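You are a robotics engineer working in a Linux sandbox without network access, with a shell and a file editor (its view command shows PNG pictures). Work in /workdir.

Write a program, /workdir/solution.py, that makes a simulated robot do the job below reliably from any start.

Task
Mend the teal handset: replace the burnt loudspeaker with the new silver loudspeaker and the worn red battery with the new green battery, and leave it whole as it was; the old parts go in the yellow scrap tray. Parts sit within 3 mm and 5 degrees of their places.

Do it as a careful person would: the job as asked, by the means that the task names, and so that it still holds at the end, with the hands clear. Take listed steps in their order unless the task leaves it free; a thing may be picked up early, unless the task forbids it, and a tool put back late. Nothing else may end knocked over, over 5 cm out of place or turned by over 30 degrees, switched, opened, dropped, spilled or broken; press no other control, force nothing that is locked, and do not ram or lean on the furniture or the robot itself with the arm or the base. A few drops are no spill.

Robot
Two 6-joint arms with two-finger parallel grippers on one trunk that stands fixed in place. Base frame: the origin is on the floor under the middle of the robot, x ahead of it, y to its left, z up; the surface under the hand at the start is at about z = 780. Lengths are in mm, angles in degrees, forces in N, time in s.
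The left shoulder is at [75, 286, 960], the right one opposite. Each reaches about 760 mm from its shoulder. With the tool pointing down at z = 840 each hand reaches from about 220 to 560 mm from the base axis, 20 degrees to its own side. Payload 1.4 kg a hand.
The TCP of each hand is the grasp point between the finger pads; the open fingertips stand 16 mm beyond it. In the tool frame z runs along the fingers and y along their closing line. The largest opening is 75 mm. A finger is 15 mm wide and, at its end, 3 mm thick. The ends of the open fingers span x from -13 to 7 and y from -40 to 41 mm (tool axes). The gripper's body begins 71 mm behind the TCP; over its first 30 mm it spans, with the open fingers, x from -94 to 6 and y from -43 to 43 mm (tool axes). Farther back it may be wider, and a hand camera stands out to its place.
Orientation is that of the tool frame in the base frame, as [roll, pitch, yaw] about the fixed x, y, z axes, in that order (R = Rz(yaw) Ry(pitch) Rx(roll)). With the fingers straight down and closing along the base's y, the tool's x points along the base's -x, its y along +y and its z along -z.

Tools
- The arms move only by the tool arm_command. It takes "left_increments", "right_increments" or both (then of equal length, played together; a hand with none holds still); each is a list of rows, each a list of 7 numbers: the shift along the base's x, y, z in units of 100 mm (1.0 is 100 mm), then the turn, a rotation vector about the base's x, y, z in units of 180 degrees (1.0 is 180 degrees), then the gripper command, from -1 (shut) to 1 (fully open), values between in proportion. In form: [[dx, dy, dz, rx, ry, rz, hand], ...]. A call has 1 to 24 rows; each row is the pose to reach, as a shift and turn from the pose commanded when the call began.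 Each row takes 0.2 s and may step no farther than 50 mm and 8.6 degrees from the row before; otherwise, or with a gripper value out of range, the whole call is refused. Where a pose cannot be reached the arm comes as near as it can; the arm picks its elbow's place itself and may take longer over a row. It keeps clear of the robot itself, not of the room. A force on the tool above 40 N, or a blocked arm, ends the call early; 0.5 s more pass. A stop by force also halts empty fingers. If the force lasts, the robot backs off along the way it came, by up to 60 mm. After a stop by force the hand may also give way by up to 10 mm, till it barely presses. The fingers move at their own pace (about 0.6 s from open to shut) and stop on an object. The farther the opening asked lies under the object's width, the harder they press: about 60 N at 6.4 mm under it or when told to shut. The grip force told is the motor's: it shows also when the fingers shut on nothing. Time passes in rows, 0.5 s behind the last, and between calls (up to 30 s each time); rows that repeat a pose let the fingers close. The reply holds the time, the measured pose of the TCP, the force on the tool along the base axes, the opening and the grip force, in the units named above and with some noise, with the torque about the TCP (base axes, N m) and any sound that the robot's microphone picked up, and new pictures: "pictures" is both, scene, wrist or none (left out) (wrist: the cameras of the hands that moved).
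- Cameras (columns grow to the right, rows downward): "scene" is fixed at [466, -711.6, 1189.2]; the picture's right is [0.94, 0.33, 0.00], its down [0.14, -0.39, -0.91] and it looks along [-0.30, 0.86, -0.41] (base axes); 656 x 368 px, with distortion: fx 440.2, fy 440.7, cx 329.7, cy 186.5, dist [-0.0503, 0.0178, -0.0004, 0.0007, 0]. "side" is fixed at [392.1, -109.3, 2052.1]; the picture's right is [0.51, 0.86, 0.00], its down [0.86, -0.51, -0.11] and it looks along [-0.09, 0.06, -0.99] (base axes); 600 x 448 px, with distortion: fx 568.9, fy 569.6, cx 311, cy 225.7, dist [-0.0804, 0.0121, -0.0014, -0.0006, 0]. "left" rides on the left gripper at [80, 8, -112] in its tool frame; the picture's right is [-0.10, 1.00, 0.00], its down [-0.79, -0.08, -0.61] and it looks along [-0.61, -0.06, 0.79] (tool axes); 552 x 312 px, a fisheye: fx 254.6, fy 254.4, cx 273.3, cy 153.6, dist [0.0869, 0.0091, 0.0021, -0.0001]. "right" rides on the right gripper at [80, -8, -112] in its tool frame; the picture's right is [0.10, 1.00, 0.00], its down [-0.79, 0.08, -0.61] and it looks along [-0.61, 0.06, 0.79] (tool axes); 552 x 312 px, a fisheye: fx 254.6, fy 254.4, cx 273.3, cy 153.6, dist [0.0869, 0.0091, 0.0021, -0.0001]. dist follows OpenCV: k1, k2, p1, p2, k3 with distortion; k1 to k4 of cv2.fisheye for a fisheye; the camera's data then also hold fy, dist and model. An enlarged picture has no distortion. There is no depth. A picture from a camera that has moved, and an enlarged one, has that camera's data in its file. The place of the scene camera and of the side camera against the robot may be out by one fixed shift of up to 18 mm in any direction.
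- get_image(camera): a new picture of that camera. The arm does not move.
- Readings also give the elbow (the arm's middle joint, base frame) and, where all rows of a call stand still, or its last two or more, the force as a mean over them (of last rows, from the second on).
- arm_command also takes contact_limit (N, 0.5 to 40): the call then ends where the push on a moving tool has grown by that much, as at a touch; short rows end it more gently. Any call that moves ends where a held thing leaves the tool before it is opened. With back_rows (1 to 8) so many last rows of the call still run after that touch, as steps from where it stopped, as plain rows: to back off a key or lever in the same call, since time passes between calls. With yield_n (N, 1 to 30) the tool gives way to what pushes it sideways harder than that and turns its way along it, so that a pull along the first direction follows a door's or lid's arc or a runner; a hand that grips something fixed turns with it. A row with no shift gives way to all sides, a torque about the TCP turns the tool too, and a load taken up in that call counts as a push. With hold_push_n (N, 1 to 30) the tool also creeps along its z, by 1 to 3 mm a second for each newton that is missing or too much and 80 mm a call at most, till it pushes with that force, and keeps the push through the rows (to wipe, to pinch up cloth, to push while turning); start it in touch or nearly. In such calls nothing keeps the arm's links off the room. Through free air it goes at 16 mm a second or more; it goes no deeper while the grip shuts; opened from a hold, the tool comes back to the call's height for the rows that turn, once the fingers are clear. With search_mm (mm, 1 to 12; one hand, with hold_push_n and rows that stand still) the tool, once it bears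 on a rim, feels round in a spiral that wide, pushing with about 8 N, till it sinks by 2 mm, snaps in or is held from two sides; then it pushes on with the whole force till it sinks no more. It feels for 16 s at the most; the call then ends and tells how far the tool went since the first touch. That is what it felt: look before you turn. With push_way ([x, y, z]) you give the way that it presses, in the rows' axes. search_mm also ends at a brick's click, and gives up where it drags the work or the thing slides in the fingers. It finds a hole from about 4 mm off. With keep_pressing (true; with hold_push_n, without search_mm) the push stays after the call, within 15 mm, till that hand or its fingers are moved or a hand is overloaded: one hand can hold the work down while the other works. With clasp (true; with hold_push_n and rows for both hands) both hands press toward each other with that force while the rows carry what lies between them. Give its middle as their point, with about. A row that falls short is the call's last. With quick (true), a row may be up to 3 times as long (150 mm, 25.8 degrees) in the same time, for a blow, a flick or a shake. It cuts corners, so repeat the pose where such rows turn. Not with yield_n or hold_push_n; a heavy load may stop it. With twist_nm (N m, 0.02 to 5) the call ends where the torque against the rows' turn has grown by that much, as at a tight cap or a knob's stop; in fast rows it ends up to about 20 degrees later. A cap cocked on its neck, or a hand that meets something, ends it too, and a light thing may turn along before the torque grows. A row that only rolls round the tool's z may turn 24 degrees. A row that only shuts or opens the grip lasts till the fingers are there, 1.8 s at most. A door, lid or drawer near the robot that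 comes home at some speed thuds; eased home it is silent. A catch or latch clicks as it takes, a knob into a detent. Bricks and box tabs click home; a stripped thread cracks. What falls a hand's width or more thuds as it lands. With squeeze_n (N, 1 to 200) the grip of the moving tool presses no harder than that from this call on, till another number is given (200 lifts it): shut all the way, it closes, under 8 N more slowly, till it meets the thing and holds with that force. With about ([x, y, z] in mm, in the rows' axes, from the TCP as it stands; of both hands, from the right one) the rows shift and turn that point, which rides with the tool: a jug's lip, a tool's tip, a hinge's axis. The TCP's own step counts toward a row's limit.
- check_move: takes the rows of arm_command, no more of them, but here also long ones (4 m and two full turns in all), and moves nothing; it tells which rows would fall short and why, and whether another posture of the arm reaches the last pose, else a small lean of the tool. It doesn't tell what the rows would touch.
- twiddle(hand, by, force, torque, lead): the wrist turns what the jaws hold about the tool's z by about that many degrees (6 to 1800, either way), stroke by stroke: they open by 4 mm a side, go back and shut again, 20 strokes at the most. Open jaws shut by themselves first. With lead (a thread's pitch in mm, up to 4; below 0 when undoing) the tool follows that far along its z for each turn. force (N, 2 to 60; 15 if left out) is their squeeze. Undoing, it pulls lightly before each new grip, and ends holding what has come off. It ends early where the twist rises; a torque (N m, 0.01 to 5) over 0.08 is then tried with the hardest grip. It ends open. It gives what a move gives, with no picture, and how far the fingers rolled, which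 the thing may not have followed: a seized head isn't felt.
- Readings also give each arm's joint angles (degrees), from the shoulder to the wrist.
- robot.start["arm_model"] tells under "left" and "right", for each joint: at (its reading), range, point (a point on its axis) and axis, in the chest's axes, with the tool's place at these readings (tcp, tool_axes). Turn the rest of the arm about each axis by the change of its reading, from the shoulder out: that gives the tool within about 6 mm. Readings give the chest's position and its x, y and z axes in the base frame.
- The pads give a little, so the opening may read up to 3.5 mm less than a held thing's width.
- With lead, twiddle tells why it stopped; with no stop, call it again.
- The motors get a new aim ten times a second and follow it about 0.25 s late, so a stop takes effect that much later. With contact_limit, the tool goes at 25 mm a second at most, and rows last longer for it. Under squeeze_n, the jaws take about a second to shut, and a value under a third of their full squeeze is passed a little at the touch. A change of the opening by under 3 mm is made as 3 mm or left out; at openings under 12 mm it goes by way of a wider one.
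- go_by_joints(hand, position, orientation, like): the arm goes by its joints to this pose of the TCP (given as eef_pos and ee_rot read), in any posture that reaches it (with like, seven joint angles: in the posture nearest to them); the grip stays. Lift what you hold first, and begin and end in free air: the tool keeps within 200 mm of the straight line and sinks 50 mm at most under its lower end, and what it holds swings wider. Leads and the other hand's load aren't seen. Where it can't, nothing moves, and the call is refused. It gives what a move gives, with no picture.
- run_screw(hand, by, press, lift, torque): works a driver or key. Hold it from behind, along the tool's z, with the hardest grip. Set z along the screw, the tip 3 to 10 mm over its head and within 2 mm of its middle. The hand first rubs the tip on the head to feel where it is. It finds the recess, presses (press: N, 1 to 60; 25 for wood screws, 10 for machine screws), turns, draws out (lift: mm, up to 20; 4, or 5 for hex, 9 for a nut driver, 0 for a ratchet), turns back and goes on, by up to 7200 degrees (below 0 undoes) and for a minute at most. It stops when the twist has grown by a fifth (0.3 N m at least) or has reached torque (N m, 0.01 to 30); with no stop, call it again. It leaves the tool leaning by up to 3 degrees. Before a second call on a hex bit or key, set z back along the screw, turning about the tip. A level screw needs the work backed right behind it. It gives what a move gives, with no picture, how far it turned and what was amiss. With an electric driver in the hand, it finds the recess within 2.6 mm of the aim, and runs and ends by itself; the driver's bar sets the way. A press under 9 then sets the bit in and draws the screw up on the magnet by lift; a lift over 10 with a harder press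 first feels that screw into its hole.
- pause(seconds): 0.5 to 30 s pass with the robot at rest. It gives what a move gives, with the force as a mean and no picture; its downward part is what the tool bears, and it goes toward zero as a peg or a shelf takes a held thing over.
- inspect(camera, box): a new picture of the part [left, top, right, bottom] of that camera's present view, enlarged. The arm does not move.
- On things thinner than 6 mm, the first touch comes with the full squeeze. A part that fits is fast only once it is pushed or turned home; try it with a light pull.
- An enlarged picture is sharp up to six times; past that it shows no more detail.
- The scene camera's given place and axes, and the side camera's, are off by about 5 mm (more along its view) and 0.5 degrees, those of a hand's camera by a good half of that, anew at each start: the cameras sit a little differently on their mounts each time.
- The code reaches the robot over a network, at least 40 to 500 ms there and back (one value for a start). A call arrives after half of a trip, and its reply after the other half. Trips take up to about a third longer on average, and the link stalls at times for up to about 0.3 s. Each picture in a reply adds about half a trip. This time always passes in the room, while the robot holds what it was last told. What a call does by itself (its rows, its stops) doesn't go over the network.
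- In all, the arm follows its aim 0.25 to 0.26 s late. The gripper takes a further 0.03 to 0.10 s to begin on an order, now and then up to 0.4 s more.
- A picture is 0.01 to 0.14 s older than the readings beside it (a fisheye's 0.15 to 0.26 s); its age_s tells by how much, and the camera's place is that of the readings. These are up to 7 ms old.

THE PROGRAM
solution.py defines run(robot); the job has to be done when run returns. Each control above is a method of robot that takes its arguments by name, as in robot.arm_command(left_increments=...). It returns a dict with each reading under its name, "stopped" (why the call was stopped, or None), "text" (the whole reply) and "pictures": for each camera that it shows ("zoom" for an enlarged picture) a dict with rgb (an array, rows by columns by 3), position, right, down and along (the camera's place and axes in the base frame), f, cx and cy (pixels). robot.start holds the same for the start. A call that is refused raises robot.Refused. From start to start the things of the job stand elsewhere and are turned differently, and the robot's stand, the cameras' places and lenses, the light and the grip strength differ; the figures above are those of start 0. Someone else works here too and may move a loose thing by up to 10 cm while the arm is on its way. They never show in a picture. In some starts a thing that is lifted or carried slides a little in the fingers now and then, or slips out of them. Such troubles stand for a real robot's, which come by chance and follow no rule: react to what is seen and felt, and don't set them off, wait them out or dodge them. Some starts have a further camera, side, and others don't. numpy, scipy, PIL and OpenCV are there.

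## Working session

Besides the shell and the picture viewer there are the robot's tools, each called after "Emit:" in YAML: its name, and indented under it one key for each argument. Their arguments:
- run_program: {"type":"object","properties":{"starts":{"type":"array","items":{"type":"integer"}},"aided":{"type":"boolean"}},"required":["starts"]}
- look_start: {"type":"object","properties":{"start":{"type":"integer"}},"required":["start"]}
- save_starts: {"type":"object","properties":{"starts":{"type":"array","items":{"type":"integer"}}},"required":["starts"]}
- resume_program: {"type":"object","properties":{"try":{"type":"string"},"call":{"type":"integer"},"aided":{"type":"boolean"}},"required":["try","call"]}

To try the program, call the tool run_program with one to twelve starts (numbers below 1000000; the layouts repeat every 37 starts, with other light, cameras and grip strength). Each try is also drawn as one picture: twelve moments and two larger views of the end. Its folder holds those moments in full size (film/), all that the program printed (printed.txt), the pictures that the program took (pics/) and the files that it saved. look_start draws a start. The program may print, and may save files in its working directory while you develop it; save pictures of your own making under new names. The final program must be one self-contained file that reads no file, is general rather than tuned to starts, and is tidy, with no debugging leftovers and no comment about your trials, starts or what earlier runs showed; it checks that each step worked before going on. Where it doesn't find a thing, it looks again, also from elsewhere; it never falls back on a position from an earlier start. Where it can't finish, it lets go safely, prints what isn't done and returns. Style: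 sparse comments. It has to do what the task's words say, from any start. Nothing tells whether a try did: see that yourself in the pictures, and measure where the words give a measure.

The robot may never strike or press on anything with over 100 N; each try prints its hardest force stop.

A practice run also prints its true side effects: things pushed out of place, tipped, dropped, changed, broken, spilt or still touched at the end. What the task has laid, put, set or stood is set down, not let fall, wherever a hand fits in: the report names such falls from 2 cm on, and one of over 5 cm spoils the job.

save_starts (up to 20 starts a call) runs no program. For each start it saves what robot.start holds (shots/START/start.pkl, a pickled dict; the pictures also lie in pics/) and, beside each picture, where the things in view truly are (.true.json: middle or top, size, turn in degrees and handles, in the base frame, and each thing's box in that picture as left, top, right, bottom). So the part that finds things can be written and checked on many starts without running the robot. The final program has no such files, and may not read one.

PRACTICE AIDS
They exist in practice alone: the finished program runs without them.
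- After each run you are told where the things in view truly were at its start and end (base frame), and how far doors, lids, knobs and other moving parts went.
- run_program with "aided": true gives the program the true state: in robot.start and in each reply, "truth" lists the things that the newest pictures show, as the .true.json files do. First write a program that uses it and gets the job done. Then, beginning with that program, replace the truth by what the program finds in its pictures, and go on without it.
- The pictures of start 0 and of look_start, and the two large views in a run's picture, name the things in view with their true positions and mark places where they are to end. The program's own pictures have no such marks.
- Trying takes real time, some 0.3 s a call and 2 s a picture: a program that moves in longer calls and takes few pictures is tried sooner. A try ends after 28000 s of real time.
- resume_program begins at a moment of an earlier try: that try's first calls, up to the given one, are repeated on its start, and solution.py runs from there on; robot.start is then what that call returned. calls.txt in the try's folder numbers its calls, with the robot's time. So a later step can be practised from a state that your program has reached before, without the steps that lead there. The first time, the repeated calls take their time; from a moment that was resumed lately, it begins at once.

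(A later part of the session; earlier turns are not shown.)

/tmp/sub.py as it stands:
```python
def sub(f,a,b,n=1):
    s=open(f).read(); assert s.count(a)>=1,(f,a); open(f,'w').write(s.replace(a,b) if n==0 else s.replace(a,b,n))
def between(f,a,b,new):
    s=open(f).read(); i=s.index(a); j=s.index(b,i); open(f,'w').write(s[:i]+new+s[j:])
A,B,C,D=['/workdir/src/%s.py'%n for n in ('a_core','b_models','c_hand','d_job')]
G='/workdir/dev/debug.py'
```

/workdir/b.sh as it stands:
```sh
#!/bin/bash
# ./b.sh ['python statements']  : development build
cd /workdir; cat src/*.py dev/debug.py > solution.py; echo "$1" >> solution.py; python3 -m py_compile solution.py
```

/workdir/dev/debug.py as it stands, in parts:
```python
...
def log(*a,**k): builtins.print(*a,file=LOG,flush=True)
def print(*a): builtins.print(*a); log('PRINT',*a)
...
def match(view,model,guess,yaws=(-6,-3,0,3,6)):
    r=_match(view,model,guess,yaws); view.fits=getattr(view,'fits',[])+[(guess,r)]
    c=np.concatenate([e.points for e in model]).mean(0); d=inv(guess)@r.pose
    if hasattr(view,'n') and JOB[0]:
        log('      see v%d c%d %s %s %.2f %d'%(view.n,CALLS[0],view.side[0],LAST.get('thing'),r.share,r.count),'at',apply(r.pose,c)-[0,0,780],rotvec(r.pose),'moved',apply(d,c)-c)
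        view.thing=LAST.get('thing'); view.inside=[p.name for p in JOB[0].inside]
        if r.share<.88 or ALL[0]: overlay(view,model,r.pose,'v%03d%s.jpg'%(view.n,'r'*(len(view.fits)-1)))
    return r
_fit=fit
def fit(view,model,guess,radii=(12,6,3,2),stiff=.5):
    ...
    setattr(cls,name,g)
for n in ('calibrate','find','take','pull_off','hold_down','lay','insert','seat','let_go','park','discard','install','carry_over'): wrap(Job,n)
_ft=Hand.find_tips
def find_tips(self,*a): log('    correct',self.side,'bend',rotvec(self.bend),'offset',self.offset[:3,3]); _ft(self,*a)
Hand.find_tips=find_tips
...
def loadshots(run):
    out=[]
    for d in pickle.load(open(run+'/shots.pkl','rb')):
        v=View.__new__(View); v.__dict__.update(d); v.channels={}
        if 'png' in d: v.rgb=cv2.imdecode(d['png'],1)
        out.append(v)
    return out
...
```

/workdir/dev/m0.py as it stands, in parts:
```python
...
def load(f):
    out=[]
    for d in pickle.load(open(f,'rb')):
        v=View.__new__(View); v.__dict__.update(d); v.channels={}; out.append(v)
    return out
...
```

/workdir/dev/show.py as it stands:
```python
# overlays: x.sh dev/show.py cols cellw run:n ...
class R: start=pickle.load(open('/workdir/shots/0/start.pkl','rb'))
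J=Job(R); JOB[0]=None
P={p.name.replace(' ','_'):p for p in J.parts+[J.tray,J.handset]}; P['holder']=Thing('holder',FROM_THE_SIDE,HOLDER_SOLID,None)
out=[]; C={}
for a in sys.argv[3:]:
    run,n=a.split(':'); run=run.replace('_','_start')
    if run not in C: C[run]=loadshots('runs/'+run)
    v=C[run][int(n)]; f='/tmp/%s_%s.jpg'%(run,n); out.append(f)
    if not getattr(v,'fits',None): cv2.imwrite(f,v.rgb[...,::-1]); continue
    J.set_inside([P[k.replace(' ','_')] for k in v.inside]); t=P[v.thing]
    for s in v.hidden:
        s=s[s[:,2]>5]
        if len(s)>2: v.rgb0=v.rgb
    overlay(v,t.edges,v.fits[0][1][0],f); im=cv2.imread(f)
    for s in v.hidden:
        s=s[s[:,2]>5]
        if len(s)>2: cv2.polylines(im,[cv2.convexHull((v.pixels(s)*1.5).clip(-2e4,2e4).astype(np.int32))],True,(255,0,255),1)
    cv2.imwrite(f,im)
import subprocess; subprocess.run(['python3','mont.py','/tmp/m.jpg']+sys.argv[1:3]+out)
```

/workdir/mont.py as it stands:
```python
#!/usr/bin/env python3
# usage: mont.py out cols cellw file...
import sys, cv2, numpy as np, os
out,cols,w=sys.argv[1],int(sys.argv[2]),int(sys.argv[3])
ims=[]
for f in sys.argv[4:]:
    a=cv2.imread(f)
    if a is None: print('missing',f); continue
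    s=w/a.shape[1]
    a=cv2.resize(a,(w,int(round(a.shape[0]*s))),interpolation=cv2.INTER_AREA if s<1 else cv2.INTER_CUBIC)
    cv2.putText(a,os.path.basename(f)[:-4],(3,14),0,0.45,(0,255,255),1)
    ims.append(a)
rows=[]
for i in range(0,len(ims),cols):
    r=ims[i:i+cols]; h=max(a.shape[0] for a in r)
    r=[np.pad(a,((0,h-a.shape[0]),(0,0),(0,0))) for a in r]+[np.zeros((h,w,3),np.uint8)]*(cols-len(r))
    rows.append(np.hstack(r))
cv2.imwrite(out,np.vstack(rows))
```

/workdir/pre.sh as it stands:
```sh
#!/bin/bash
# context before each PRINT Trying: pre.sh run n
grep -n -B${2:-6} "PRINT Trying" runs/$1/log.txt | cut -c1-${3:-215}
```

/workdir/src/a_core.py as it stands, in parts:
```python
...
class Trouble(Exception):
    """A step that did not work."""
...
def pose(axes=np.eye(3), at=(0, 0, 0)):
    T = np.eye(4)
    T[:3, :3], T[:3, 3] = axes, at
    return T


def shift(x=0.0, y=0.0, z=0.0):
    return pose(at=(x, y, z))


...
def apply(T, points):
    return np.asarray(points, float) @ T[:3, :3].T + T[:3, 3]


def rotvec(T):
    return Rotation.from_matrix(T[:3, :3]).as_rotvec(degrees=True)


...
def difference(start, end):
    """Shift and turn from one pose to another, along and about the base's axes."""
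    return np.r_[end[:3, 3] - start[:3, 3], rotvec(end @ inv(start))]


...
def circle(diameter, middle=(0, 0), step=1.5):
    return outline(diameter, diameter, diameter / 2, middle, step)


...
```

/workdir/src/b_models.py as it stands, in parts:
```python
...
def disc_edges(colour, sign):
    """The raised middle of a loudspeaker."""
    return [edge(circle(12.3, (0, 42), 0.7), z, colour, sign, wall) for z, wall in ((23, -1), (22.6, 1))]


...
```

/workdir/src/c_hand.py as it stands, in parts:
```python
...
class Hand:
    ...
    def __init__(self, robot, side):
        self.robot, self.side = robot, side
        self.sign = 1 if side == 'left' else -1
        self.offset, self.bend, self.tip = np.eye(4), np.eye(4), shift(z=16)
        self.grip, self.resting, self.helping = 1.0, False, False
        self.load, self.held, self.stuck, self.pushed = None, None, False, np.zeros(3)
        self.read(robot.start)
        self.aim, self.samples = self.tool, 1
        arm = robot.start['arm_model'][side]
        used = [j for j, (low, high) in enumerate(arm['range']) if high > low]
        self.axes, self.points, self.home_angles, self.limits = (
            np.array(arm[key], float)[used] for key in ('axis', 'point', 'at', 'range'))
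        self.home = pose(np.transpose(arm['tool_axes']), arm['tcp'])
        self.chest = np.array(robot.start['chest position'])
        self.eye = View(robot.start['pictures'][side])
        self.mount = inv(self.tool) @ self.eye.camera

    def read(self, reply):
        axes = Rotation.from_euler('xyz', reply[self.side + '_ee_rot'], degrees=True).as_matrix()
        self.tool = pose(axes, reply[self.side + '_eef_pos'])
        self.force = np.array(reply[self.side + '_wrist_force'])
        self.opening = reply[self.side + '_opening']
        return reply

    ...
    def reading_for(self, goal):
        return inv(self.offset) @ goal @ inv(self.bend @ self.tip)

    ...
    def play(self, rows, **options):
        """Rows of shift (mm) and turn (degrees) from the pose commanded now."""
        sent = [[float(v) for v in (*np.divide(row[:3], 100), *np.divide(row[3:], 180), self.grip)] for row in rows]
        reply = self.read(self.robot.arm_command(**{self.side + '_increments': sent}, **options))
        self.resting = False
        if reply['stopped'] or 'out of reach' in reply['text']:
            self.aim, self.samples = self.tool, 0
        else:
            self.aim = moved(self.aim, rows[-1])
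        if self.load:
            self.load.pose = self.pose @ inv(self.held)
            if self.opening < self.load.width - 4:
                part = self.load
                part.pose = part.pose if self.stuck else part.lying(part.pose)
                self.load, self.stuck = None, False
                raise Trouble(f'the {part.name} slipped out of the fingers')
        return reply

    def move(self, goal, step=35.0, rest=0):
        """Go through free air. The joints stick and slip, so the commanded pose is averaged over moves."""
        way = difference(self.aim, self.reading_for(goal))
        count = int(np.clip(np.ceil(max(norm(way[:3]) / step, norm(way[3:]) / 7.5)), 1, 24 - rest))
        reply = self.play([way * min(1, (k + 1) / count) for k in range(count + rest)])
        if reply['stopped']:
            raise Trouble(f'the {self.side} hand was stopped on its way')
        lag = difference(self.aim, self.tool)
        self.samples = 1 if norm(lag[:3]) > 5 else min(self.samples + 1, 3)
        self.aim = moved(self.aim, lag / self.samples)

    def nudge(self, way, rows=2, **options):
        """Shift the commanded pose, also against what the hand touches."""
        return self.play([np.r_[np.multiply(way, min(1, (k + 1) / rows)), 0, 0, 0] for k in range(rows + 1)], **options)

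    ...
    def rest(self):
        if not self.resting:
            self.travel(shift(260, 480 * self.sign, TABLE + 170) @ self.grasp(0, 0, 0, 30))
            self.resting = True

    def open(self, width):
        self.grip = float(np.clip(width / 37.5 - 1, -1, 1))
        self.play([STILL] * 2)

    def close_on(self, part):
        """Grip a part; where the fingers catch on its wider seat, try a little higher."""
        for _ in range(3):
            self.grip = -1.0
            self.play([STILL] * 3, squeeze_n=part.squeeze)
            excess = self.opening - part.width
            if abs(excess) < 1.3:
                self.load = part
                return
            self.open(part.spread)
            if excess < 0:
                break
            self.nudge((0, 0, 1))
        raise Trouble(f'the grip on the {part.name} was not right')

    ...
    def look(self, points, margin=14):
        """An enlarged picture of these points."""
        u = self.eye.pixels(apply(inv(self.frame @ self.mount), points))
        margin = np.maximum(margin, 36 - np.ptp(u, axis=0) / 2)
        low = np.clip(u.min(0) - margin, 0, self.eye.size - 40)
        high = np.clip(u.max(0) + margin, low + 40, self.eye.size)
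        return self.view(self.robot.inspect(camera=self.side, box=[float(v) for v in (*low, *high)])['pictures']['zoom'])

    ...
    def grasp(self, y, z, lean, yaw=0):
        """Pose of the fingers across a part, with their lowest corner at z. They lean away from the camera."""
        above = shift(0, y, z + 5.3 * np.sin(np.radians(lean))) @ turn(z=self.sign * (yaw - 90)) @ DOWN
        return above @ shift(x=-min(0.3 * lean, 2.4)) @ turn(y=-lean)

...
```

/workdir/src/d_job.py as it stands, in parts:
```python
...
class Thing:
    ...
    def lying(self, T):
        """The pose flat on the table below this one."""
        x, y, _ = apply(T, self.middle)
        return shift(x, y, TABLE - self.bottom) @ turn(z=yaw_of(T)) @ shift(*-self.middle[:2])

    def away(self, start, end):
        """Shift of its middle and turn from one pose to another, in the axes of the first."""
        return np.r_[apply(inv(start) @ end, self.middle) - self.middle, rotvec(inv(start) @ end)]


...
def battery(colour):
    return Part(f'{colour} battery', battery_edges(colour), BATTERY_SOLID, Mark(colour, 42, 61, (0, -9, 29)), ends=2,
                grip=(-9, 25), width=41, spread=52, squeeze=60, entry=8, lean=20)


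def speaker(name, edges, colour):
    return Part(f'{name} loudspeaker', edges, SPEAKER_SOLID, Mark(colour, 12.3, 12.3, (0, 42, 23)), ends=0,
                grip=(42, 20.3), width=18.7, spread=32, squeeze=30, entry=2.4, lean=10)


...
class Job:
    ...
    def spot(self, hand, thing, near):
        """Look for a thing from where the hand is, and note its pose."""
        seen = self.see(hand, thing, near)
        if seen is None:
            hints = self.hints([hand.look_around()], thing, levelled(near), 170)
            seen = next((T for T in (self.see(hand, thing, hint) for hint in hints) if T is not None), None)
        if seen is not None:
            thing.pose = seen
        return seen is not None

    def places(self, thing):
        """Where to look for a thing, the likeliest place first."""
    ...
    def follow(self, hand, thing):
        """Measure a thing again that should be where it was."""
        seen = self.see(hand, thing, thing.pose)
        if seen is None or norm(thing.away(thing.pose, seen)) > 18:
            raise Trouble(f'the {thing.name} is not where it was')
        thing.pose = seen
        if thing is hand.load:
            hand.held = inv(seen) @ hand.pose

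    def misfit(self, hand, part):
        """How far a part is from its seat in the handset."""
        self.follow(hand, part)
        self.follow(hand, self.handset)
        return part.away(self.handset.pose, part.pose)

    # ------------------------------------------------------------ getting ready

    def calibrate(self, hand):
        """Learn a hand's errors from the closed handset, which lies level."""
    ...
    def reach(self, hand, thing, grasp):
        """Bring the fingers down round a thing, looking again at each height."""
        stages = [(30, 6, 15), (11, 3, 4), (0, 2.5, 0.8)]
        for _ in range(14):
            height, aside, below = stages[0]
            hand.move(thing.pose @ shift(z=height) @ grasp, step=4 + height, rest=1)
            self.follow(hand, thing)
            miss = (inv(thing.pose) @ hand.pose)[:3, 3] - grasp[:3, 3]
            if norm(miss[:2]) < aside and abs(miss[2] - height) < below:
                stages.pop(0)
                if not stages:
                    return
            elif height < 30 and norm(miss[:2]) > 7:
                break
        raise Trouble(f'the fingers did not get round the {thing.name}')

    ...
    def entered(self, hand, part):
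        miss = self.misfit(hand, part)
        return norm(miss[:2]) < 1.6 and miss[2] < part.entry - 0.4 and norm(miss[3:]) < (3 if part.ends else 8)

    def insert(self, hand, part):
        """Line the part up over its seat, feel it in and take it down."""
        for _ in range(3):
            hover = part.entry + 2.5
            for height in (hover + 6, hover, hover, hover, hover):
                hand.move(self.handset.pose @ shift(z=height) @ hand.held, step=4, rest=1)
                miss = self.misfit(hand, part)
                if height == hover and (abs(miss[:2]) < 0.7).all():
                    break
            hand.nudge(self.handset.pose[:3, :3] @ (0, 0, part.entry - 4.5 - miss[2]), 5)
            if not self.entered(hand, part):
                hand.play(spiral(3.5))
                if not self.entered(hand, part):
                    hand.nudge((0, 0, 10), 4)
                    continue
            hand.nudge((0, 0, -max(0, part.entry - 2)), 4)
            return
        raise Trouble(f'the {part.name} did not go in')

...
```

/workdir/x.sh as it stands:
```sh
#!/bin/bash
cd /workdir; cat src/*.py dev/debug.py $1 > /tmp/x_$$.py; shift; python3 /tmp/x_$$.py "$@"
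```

View /tmp/m.jpg

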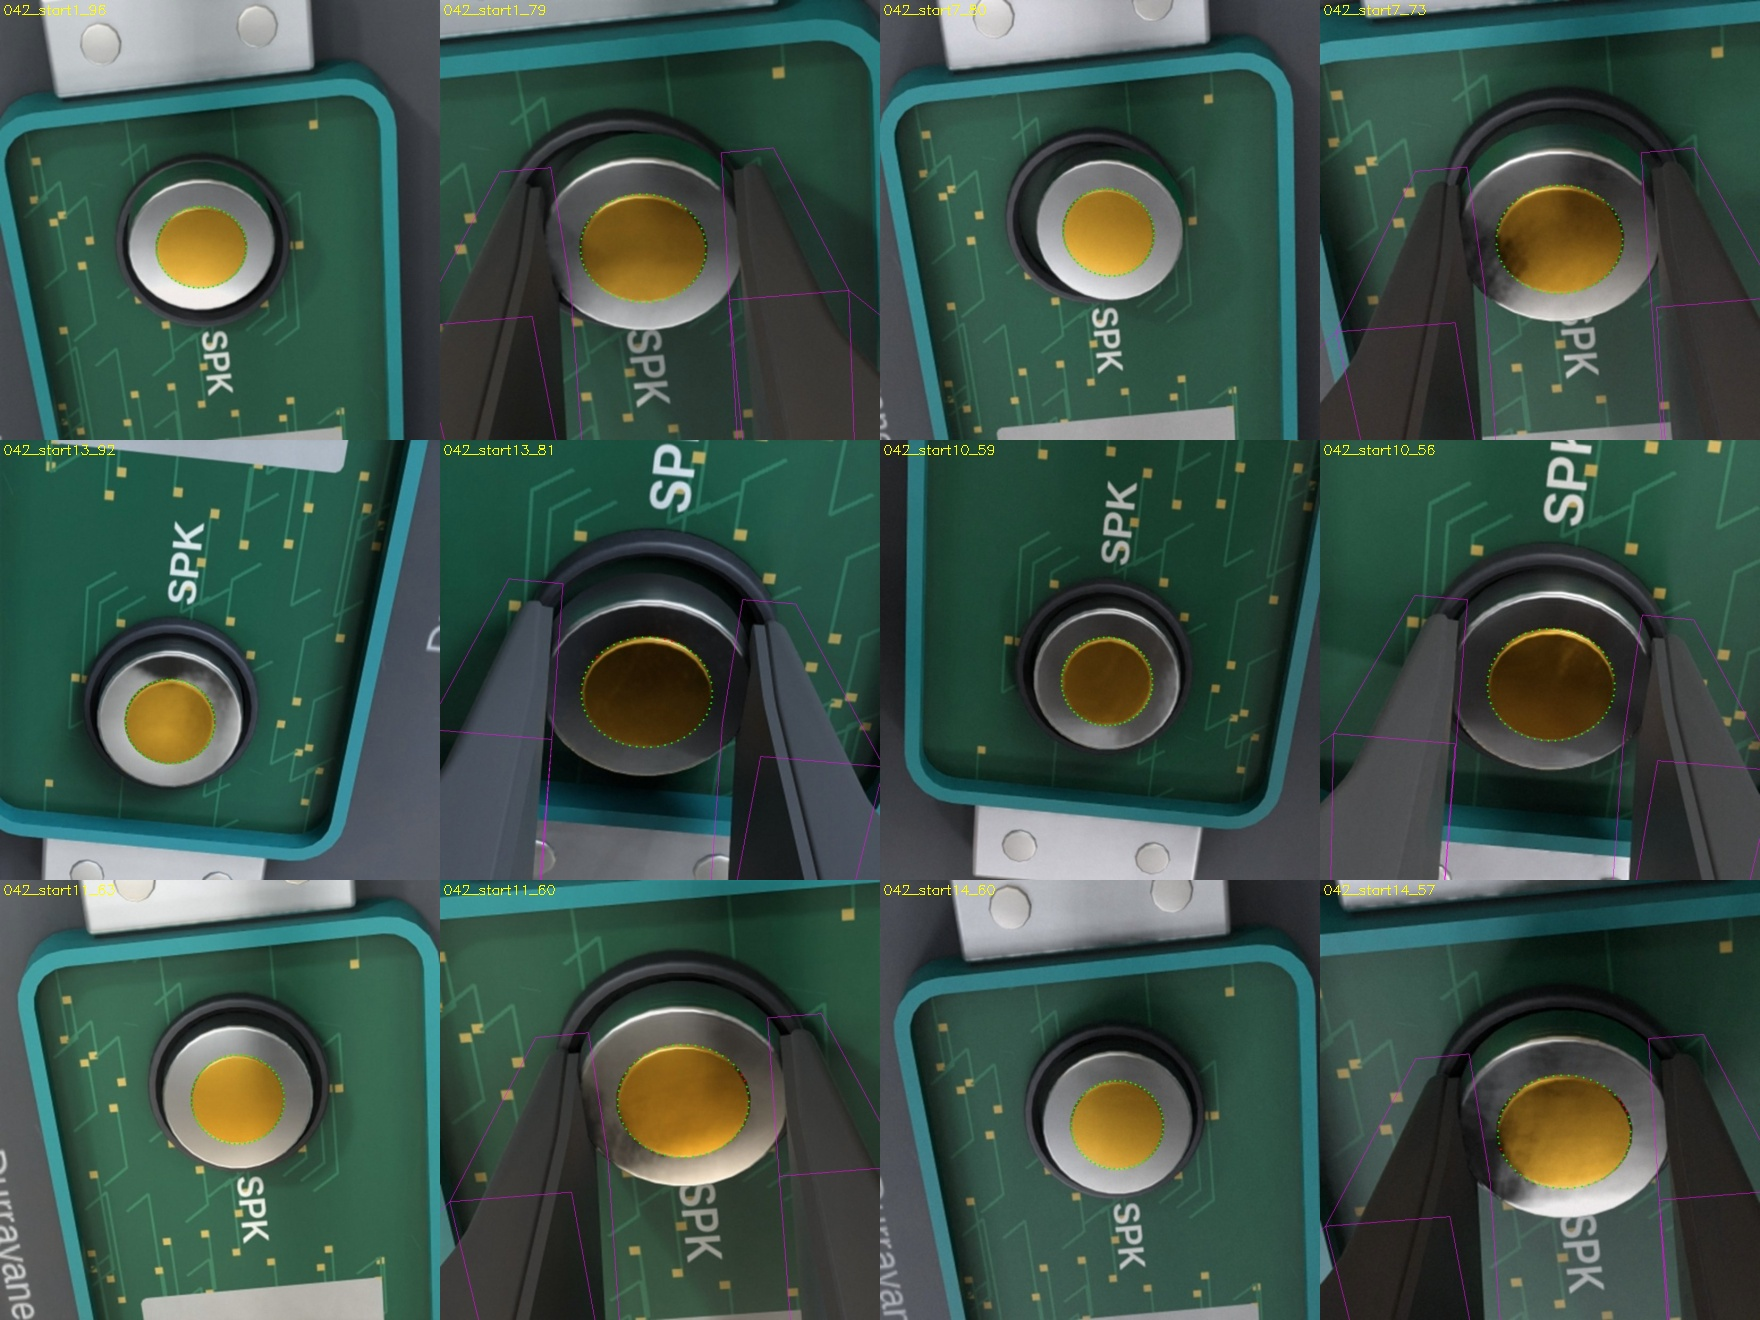

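```bash
cd /workdir && sed -n 364,368p runs/042_start13/log.txt | cut -c1-170; ./pre.sh 042_start13 14 150 | head -34 | grep -v "^--" | tail -17 | head -0; grep -n -B12 "PRINT Trying again: the burnt" runs/042_start13/log.txt | cut -c1-160; grep -n -B9 "PRINT Trying again: the fingers" runs/042_start7/log.txt runs/042_start1/log.txt -h | cut -c1-160;  ./x.sh dev/show.py 2 600 042_13:93 042_13:92
```

```text
        c290 r t335 n1 [-1.8 -1.  16.9] -> [456.4  -1.2 102.5] F [3.7 3.4 0.8] op 75.0 q44/72
      see v91 c291 r silver_loudspeaker 1.00 56 at [445.3  -18.74  12.87] [-0.99  1.46 -1.75] moved [-6.81 -6.24 -8.88]
      see v92 c292 r silver_loudspeaker 1.00 56 at [449.56 -15.96  17.24] [-0.97  1.04 -1.75] moved [4.06 2.82 4.53]
      see v93 c293 r handset 0.96 434 at [451.21 -56.68  16.51] [-0.12  0.51 -1.6 ] moved [ 0.24 -2.23  0.45]
    misfit silver loudspeaker [-2.82 -1.14 -4.82 -0.85  0.52 -0.15] F [3.7 3.4 0.8]  
244-      see v50 c197 l burnt_loudspeaker 1.00 56 at [ 350.81 -110.18    8.54] [ 1.01  0.01 -1.55] moved [ 0.6   0.46 -0.27]
245-        c198 l t244 n2 [ 0.7  0.3 -0.5] -> [ 359.6 -100.9   21.5] F [-2.9  2.9 -0.5] op 31.9 q41/67
246-      see v51 c199 l burnt_loudspeaker 1.00 56 at [ 351.62 -110.43    8.85] [ 0.9   0.02 -1.55] moved [ 0.82 -0.23  0.32]
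247-        c200 l t245 n2 [ 0.8 -0.5  0.8] -> [ 360.5 -102.6   24.7] F [-1.1  2.2  0.3] op 31.9 q40/68
248-      see v52 c201 l burnt_loudspeaker 1.00 56 at [ 350.46 -110.36    8.44] [ 0.93  0.01 -1.55] moved [-1.16  0.04 -0.41]
249-        c202 l t246 n2 [-1.2  0.3 -0.9] -> [ 359.5 -101.8   21.9] F [ 0.4 -1.5  0.2] op 31.9 q40/67
250-      see v53 c203 l burnt_loudspeaker 1.00 56 at [ 350.34 -110.39    8.95] [ 0.93 -0.05 -1.55] moved [-0.13 -0.03  0.5 ]
251-        c204 l t247 n2 [-0.2 -0.1  0.8] -> [ 359.9 -102.9   23.4] F [-1.8  2.7 -0.1] op 31.9 q40/68
252-      see v54 c205 l burnt_loudspeaker 1.00 56 at [ 350.3  -110.38    8.81] [ 0.91  0.   -1.55] moved [-0.04  0.01 -0.14]
253-        c206 l t250 n3 [0. 0. 0.] -> [ 360.2 -102.9   23.7] F [-1.   2.   1.3] op 18.7 q40/67
254-        c207 l t251 n5 [ 0.9 -0.6 40.5] -> [ 360.8 -102.1   65.1] F [-2.9  3.2  0.4] op 18.7 q29/78
255-      see v55 c208 l burnt_loudspeaker 0.68 38 at [ 352.51 -110.05   50.45] [ 0.73  0.19 -1.45] moved [ 1.62 -0.43  0.25]
256:PRINT Trying again: the burnt loudspeaker is not where it was.
119-      see v26 c93 l handset 0.92 302 at [399.08  49.78  18.44] [-0.17  0.02 -0.19] moved [-0.21 -0.18 -0.23]
120-        c94 l t113 n2 [-0.2 -0.1 -0.6] -> [411.4  35.   39.9] F [ 2.8 -2.3  7.7] op 51.8 q70/59
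121-      see v27 c95 l handset 0.92 304 at [399.06  49.78  18.44] [-0.14  0.03 -0.21] moved [-0.02  0.   -0.01]
122-        c96 l t114 n2 [-0.1  0.  -0.4] -> [411.2  34.7  39.5] F [ 3.9 -2.7  9.8] op 51.8 q70/59
123-      see v28 c97 l handset 0.91 300 at [399.03  49.78  18.38] [-0.18  0.03 -0.24] moved [-0.03 -0.   -0.06]
124-        c98 l t116 n2 [-0.1  0.1 -0.3] -> [411.2  34.7  39.6] F [ 2.7 -2.7  9.9] op 51.8 q70/59
125-      see v29 c99 l handset 0.92 301 at [399.02  49.79  18.37] [-0.17  0.02 -0.24] moved [-0.    0.01 -0.  ]
126-        c100 l t118 n2 [-0.   0.1 -0.3] -> [411.1  34.5  39.4] F [-1.2  0.5  8. ] op 51.8 q70/59
127-      see v30 c101 l handset 0.92 301 at [398.89  49.63  18.3 ] [-0.15  0.06 -0.26] moved [-0.13 -0.16 -0.08]
128:PRINT Trying again: the fingers did not get round the handset.
--
272-      see v56 c215 r silver_loudspeaker 0.98 55 at [566.3  -83.28  16.21] [ -1.71  -0.63 -12.71] moved [ 0.06 -0.46 -0.59]
273-        c216 r t239 n2 [-0.3 -0.5 -1.1] -> [567.4 -77.8  34.9] F [-1.4 -0.6  0.7] op 32.2 q49/48
274-      see v57 c217 r silver_loudspeaker 0.98 55 at [566.3  -83.24  16.28] [ -1.66  -0.58 -12.71] moved [-0.01  0.04  0.07]
275-        c218 r t241 n2 [-0.2 -0.2 -0.5] -> [566.  -78.3  31.6] F [-1.6 -1.  -0.5] op 32.2 q50/47
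276-      see v58 c219 r silver_loudspeaker 0.95 53 at [566.33 -83.47  16.77] [ -1.7   -0.45 -12.71] moved [ 0.08 -0.23  0.47]
277-        c220 r t242 n2 [ 0.3 -0.3  1. ] -> [567.3 -79.1  32.7] F [-1.1 -0.3  0. ] op 32.2 q49/47
278-      see v59 c221 r silver_loudspeaker 0.96 54 at [566.6  -84.15  16.76] [ -1.57  -0.44 -12.71] moved [ 0.42 -0.6  -0.03]
279-        c222 r t243 n2 [ 0.1 -0.6  0.3] -> [567.1 -79.8  32.7] F [2.1 1.2 0.3] op 32.2 q49/47
280-      see v60 c223 r silver_loudspeaker 0.91 51 at [567.02 -84.87  16.79] [ -1.64  -0.51 -12.71] moved [ 0.57 -0.61  0.01]
281:PRINT Trying again: the fingers did not get round the silver loudspeaker.
```

View /tmp/m.jpg

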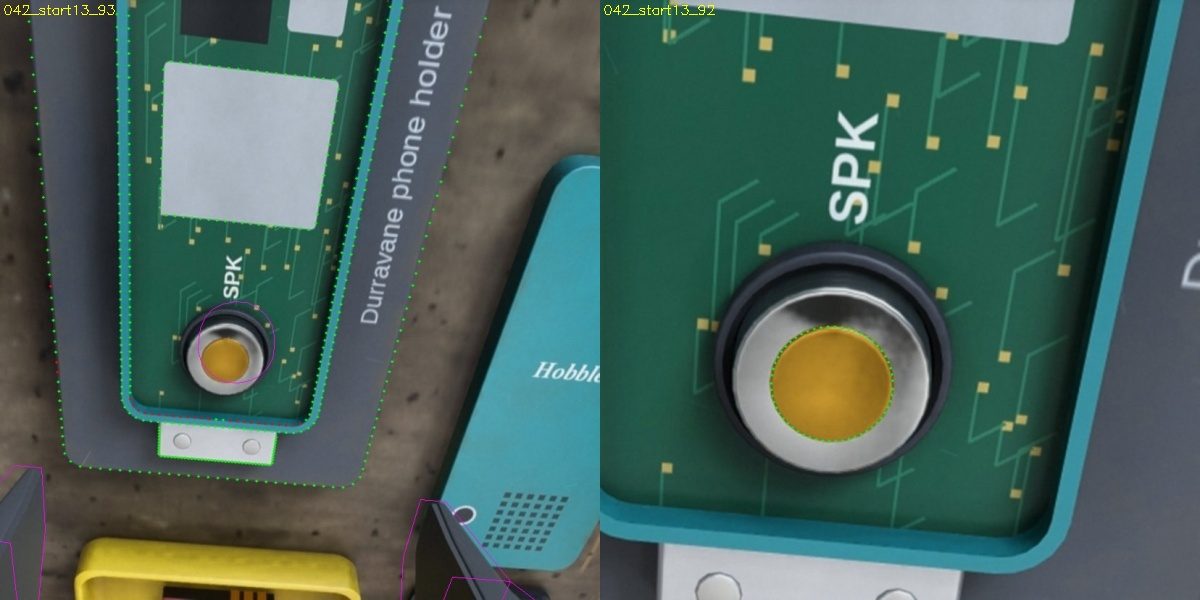

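```bash
cd /workdir && cat > /tmp/s1.py <<'EOF'
import glob
for d in sorted(glob.glob('runs/042_*')):
    if not os.path.exists(d+'/shots.pkl'): continue
    S=pickle.load(open(d+'/shots.pkl','rb')); out=[]
    for side in ('left','right'):
        M=[(s['n'],inv(s['pose'])@s['camera']) for s in S if s['side']==side][4:]
        M=[(n,inv(m)[:3,3]) for n,m in M]
        med=np.median([m for n,m in M],0); e=np.array([norm(m-med) for n,m in M[3:]])
        out.append('%s n%d >.3:%d >.6:%d >1:%d >2:%d'%(side[0],len(e),(e>.3).sum(),(e>.6).sum(),(e>1).sum(),(e>2).sum()))
    builtins.print(d[5:],*out,sep='   ')
EOF
./x.sh /tmp/s1.py; sed -n 100,118p runs/042_start7/log.txt | cut -c1-150;  sed -n 128,150p runs/042_start7/log.txt | cut -c1-150
```

```text
042_start1   l n160 >.3:78 >.6:14 >1:4 >2:0   r n25 >.3:12 >.6:3 >1:1 >2:0
042_start10   l n75 >.3:41 >.6:6 >1:1 >2:0   r n43 >.3:18 >.6:3 >1:0 >2:0
042_start11   l n100 >.3:50 >.6:17 >1:3 >2:0   r n25 >.3:14 >.6:3 >1:0 >2:0
042_start12   l n20 >.3:7 >.6:1 >1:0 >2:0   r n2 >.3:0 >.6:0 >1:0 >2:0
042_start13   l n70 >.3:45 >.6:9 >1:0 >2:0   r n297 >.3:138 >.6:43 >1:20 >2:0
042_start14   l n107 >.3:53 >.6:10 >1:1 >2:0   r n24 >.3:18 >.6:6 >1:3 >2:0
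042_start15   l n47 >.3:28 >.6:6 >1:1 >2:0   r n98 >.3:45 >.6:6 >1:0 >2:0
042_start7   l n134 >.3:68 >.6:10 >1:0 >2:0   r n29 >.3:13 >.6:0 >1:0 >2:0
        c74 l t97 n2 [ -1.3 -10.4 -29.5] -> [410.3  35.9  72.5] F [-0.4  0.5  0.8] op 51.8 q66/65
      see v17 c75 l handset 0.93 358 at [398.72  49.48  19.77] [ 0.06 -0.1  -0.33] moved [-0.13 -0.69  0.08]
        c76 l t98 n3 [  0.   -0.8 -19.8] -> [411.4  34.2  51.9] F [0.4 0.5 0.5] op 51.8 q68/62
      see v18 c77 l handset 0.93 355 at [398.92  49.47  19.46] [ 0.07 -0.12 -0.3 ] moved [ 0.2  -0.01 -0.32]
        c78 l t100 n4 [ -0.    0.2 -11.6] -> [411.3  34.   40.2] F [ 1.1 -0.8  5. ] op 51.8 q70/60
      see v19 c79 l handset 0.92 304 at [398.84  49.02  19.07] [-0.08 -0.08 -0.34] moved [-0.08 -0.45 -0.38]
        c80 l t102 n2 [-0.2 -0.2 -0.5] -> [411.3  34.   40.3] F [ 0.8 -1.6  5.4] op 51.8 q70/60
      see v20 c81 l handset 0.92 304 at [398.75  49.04  19.09] [-0.05 -0.09 -0.33] moved [-0.09  0.03  0.02]
        c82 l t103 n2 [-0.2  0.1 -0.3] -> [411.   33.7  40.2] F [ 1.8 -1.5  5.1] op 51.8 q70/60
      see v21 c83 l handset 0.92 303 at [398.54  48.68  19.06] [-0.1  -0.08 -0.37] moved [-0.21 -0.36 -0.04]
        c84 l t105 n2 [-0.3 -0.1 -0.3] -> [411.   33.7  40.2] F [ 1.4 -0.4  4.9] op 51.8 q70/60
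      see v22 c85 l handset 0.92 305 at [398.59  48.73  19.03] [-0.07 -0.07 -0.35] moved [ 0.05  0.05 -0.03]
        c86 l t106 n2 [-0.1  0.1 -0.3] -> [411.2  34.2  40.2] F [ 3.4 -1.4  6. ] op 51.8 q71/59
      see v23 c87 l handset 0.92 302 at [398.62  49.18  18.83] [-0.2  -0.01 -0.31] moved [ 0.03  0.45 -0.2 ]
        c88 l t108 n2 [-0.1  0.4 -0.5] -> [411.7  35.2  40. ] F [-0.1 -0.8  5.6] op 51.8 q70/59
      see v24 c89 l handset 0.92 304 at [399.29  49.97  18.66] [-0.15  0.01 -0.15] moved [ 0.66  0.79 -0.17]
        c90 l t110 n2 [ 0.4  0.5 -0.5] -> [411.7  35.2  40. ] F [-0.4 -0.3  6.1] op 51.8 q70/59
      see v25 c91 l handset 0.92 301 at [399.29  49.96  18.67] [-0.16  0.01 -0.15] moved [-0.   -0.01  0.02]
        c92 l t111 n2 [-0.1  0.  -0.4] -> [411.4  35.   39.9] F [ 3.  -2.8  7.6] op 51.8 q70/59
PRINT Trying again: the fingers did not get round the handset.
  * let_go c101
        c102 l t119 n2 [ 0.  -0.4 46.1] -> [409.4  34.4  80. ] F [-2.1  2.2 -0.4] op 51.8 q65/67
  * discard c102 red battery -15
  * take c102 red battery left lean 0 yaw 0
  * find c102 handset 
        c103 l t121 n1 [0. 0. 5.] -> [409.4  34.6  84.2] F [ 1.2  0.3 -1.2] op 74.9 q64/68
        c104 l t121 n1 [ 1.6  9.3 15.4] -> [412.2  43.7  99.9] F [ 0.  -1.7 -1.4] op 74.9 q64/71
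      see v31 c105 l handset 0.94 414 at [399.6   51.58  20.53] [ 0.   -0.01 -0.13] moved [0.7  1.95 2.23]
        c106 l t123 n2 [  0.3  -7.  -29.2] -> [413.2  37.1  71.9] F [-0.1 -0.1  0. ] op 51.8 q67/65
      see v32 c107 l handset 0.94 365 at [398.44  49.19  19.69] [ 0.04 -0.1  -0.37] moved [-1.16 -2.39 -0.83]
        c108 l t124 n3 [ -1.8  -2.5 -20.2] -> [409.9  34.8  53.3] F [ 0.5 -0.1  0.2] op 51.8 q69/61
      see v33 c109 l handset 0.93 353 at [398.46  48.93  19.58] [ 0.03 -0.09 -0.36] moved [ 0.03 -0.26 -0.11]
        c110 l t126 n4 [  0.2  -0.4 -11.9] -> [409.6  33.7  40.2] F [-2.4  1.8  3.1] op 51.8 q71/59
      see v34 c111 l handset 0.92 300 at [398.33  48.6   19.25] [-0.17 -0.04 -0.38] moved [-0.13 -0.33 -0.33]
        c112 l t128 n3 [0. 0. 0.] -> [409.7  33.3  40.6] F [ 1.4 -0.8  3. ] op 41.0 q70/59
        c113 l t129 n3 [-0.5 -0.7 21.2] -> [409.4  33.3  58.6] F [ 0.5 -0.8 -1.2] op 41.0 q68/63
      see v35 c114 l red_battery 0.95 111 at [396.09  43.16  46.39] [-0.02 -0.14 -0.29] moved [-0.23 -0.39 -0.07]
  * carry_over c114 left scrap tray 
        c115 l t132 n10 [ -1.7 191.4   0.9] -> [407.7 224.5  63.1] F [ 1.7 -0.8 -0.9] op 41.0 q104/49
      see v36 c116 l red_battery 0.94 108 at [393.97 234.39  50.76] [-1.15 -0.43  0.36] moved [-0.43  0.22 -0.03]
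      see v37 c117 l scrap_tray 1.00 89 at [395.55 241.85  18.45] [ 0.31 -0.41 -0.25] moved [-0.5  -3.54 -0.83]
  * lay c117 left 
```

```bash
cd /workdir && cat > /tmp/s2.py <<'EOF'
S=loadshots('runs/042_start13')
for n in (89,90,91,92,93,94,95): builtins.print(n,S[n].camera[:3,3],rotvec(S[n].camera@inv(S[91].camera)),S[n].pose[:3,3])
EOF
./x.sh /tmp/s2.py; sed -n 369,378p runs/042_start13/log.txt | cut -c1-160; for f in runs/04[12]*/log.txt runs/037*/log.txt; do grep -A14 "\* take c.* red batt" $f | grep -B3 "op 41" | head -3 | grep -E "^ +c[0-9]" | head -1| awk -v f=$f '{print f,$0}' | cut -c6-140; done; head -12 runs/042_start13/calls.txt
```

```text
89 [460.25 -94.29 920.75] [-6.07  0.19  0.21] [452.57 -14.73 799.85]
90 [460.25 -94.29 920.75] [-6.07  0.19  0.21] [452.57 -14.73 799.85]
91 [ 457.91 -107.74  977.24] [-0. -0. -0.] [451.13 -15.67 865.62]
92 [ 457.59 -108.18  976.68] [-0.13  0.16 -0.03] [451.13 -15.67 865.62]
93 [ 457.49 -108.3   976.49] [-0.16  0.2  -0.03] [451.13 -15.67 865.62]
94 [ 457.49 -108.3   976.49] [-0.16  0.2  -0.03] [451.13 -15.67 865.62]
95 [ 457.49 -108.3   976.49] [-0.16  0.2  -0.03] [451.13 -15.67 865.62]
PRINT Trying again: the silver loudspeaker does not lie in its seat.
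  * let_go c293
  * install c293 silver loudspeaker
  * find c293 silver loudspeaker
      see v94 c294 r silver_loudspeaker 1.00 56 at [453.39 -13.23  21.37] [-0.45  0.35 -1.75] moved [3.67 2.78 4.24]
      see v95 c295 r silver_loudspeaker 1.00 56 at [453.39 -13.27  21.48] [-0.41  0.16 -1.75] moved [ 0.   -0.04  0.11]
      see v96 c296 r handset 0.96 441 at [452.21 -55.9   17.45] [ 0.04  0.32 -1.59] moved [0.97 0.81 0.95]
    misfit silver loudspeaker [-0.02  0.87 -1.62 -0.45 -0.17 -0.16] F [3.7 3.4 0.8]  
  * seat c296 silver loudspeaker
  * find c296 silver loudspeaker
041_start2/log.txt         c96 l t95 n5 [ -0.5  -0.2 -12. ] -> [456.4 -27.2  47.4] F [ 2.3 -1.2  0.6] op 52.1 q54/57
041_start22/log.txt         c83 r t91 n2 [ 0.3  0.4 -0.9] -> [ 407.9 -103.8   42.4] F [-2.7 -1.6  2.1] op 51.7 q97/42
041_start8/log.txt         c86 l t96 n2 [ 0.   0.2 -0.4] -> [511.5  43.2  40.5] F [ 0.4 -0.3  2.1] op 51.8 q45/65
041_start9/log.txt         c66 l t77 n4 [  0.3   0.3 -11.1] -> [360.2  91.7  39.1] F [ 0.5 -0.1  0.7] op 51.9 q96/50
042_start1/log.txt         c82 l t96 n2 [ 0.3  0.7 -0.3] -> [508.3  95.4  40.3] F [-6.5  1.8  0. ] op 52.1 q47/69
042_start10/log.txt         c52 l t78 n4 [ -0.6  -0.3 -10.7] -> [358.1 -15.   40.9] F [ 0.4 -0.5  3.4] op 52.2 q71/59
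042_start11/log.txt         c82 l t101 n2 [-0.   0.5 -0.9] -> [457.8  31.6  42. ] F [0.1 1.1 0.9] op 52.0 q52/67
042_start13/log.txt         c82 r t102 n5 [  0.1  -0.3 -12.8] -> [457.3 -54.   39.4] F [2.9 2.3 1.4] op 51.9 q64/60
042_start22/log.txt         c73 r t82 n5 [  0.1  -0.6 -12.1] -> [ 408.4 -102.6   42.9] F [0.8 0.4 4.3] op 52.0 q97/42
042_start7/log.txt         c110 l t126 n4 [  0.2  -0.4 -11.9] -> [409.6  33.7  40.2] F [-2.4  1.8  3.1] op 51.8 q71/59
037_start4/log.txt         c66 l t86 n4 [ -0.8  -0.4 -11.3] -> [359.6 -63.9  44.5] F [ 0.3 -1.1  1.8] op 52.0
037_start5/log.txt         c66 l t77 n4 [  0.3   0.  -11.1] -> [414.   -4.7  43.3] F [ 2.1 -2.5  3.2] op 52.0
037_start6/log.txt         c74 l t105 n4 [  0.3   0.3 -11.4] -> [419.3 -12.3  48.2] F [ 4.7 -5.1  1.5] op 52.2
1 3.3 s arm_command
2 6.3 s arm_command
3 6.4 s inspect
4 6.7 s get_image
5 6.9 s inspect
6 8.0 s arm_command
7 8.1 s inspect
8 9.2 s arm_command
9 10.6 s arm_command
10 10.7 s inspect
11 12.3 s arm_command
12 14.3 s arm_command
```

```bash
cd /workdir && python3 - <<'EOF'
exec(open('/tmp/sub.py').read())
between(C,"        if self.load:\n            self.load.pose = self.pose @ inv","    def move(",'''        self.settled = False
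        self.check_load()
        return reply

    def check_load(self):
        part = self.load
        if part:
            part.pose = self.pose @ inv(self.held)
            if self.opening < part.width - 4:
                part.pose = part.pose if self.stuck else part.lying(part.pose)
                self.load, self.stuck = None, False
                raise Trouble(f'the {part.name} slipped out of the fingers')

    def settle(self):
        """Wait till the arm has come to rest."""
        for _ in range(0 if self.settled else 5):
            before = self.tool
            self.read(self.robot.pause(seconds=0.5))
            if norm(difference(before, self.tool) * (1, 1, 1, 3, 3, 3)) < 0.8:
                break
        self.settled = True
        self.check_load()

''')
sub(C,"self.grip, self.resting, self.helping = 1.0, False, False","self.grip, self.settled, self.resting, self.helping = 1.0, True, False, False")
sub(C,"self.load, self.held, self.stuck, self.pushed = None, None, False, np.zeros(3)","self.load, self.held, self.stuck, self.pushed = None, None, False, np.zeros(3)\n        self.seen_low = 0.0")
between(C,"    def move(","        lag = difference",'''    def move(self, goal, step=35.0):
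        """Go through free air. The joints stick and slip, so the commanded pose is averaged over moves."""
        way = difference(self.aim, self.reading_for(goal))
        count = int(np.clip(np.ceil(max(norm(way[:3]) / step, norm(way[3:]) / 7.5)), 1, 24))
        if self.play([way * (k + 1) / count for k in range(count)])['stopped']:
            raise Trouble(f'the {self.side} hand was stopped on its way')
        self.settle()
''')
sub(C,"                self.load = part\n","                self.load, self.seen_low = part, 0.0\n")
sub(C,'''        """An enlarged picture of these points."""
''','''        """An enlarged picture of these points."""
        self.settle()
''')
sub(C,"    def find_tips(",'''    def raised(self, part, T, rise):
        """A part's pose, slid along the camera's line of sight till it is so much higher."""
        ray = (self.frame @ self.mount)[:3, 3] - apply(T, part.middle)
        return shift(*(ray * rise / ray[2])) @ T

    def find_tips(''')
sub(D,", rest=1)",")",0)
sub(D,'''        thing.pose = seen
        if thing is hand.load:
            hand.held = inv(seen) @ hand.pose
''','''        if thing is hand.load:
            seen = hand.raised(thing, seen, hand.seen_low)
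            hand.held = inv(seen) @ hand.pose
        thing.pose = seen
''')
sub(D,'''        """Measure a thing again that should be where it was."""
''','''        """Measure a thing again that should be where it was."""
        hand.settle()
''')
sub(D,'''        self.follow(hand, self.handset)
        return part.away(self.handset.pose, part.pose)
''','''        self.follow(hand, self.handset)
        miss = part.away(self.handset.pose, part.pose)
        if not part.ends and part is not hand.load:  # a small disc's bearing is seen well, its distance is not
            miss = part.away(self.handset.pose, hand.raised(part, part.pose, -miss[2]))
        return miss
''')
sub(D,"miss[2] < part.entry - 0.4 and norm(miss[3:]) < (3 if part.ends else 8)","miss[2] < part.entry - 0.4 and norm(miss[3:]) < (3 if part.ends else 5)")
sub(D,"entry=2.4, lean=10","entry=SOCKET_RIM - 0.5, lean=10")
sub(D,"def speaker(","SOCKET_RIM = 2.25\n\n\ndef speaker(")
sub(D,'''        """Line the part up over its seat, feel it in and take it down."""
        for _ in range(3):
            hover = part.entry + 2.5
''','''        """Line the part up over its seat, feel it in and take it down."""
        hover = part.entry + 3
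        for _ in range(3):
            if not part.ends:
                self.gauge(hand, part)
''')
sub(D,"    def insert(self",'''    def gauge(self, hand, part):
        """Stand a loudspeaker on the rim of its socket, to learn how far its height is misjudged."""
        for height in (11, 6):
            hand.move(self.handset.pose @ shift(x=-4.5, z=height) @ hand.held, step=4)
            miss = self.misfit(hand, part)
        hand.nudge((0, 0, SOCKET_RIM - 5 - miss[2]), 5)
        miss = self.misfit(hand, part)
        if 2.5 < norm(miss[:2]) < 9 and abs(miss[2] - SOCKET_RIM) < 3:
            hand.seen_low += SOCKET_RIM - miss[2]
        hand.nudge((0, 0, 10), 4)
        self.misfit(hand, part)

    def insert(self''')
between(D,"        for _ in range(14):","                stages.pop(0)",'''        for k in range(14):
            height, aside, below = stages[0]
            hand.move(thing.pose @ shift(z=height) @ grasp, step=4 + height)
            self.follow(hand, thing)
            miss = (inv(thing.pose) @ hand.pose)[:3, 3] - grasp[:3, 3]
            if norm(miss[:2]) < aside and abs(miss[2] - height) < below + 0.07 * k:
''')
sub(D,"(0, 2.5, 0.8)]","(0, 2.5, 0.65)]")
sub(D,"grip=(-9, 25), width=41","grip=(-9, 25.4), width=41")
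sub(B,"circle(12.3, (0, 42), 0.7)","circle(12.27, (0, 42), 0.7)")
sub(G,"'take','pull_off'","'take','gauge','pull_off'")
sub(G,"            return r\n        return g","            if k=='pause': log('        c%d pause'%CALLS[0],*[np.array(r[x+'_eef_pos'])-[0,0,780] for x in [LAST.get('side','left')]])\n            else: LAST['side']=side if k=='arm_command' else LAST.get('side','left')\n            return r\n        return g")
EOF
grep -n "rest=" src/*.py; ./b.sh 'TRIES=5'
```

```text
(no output)
```

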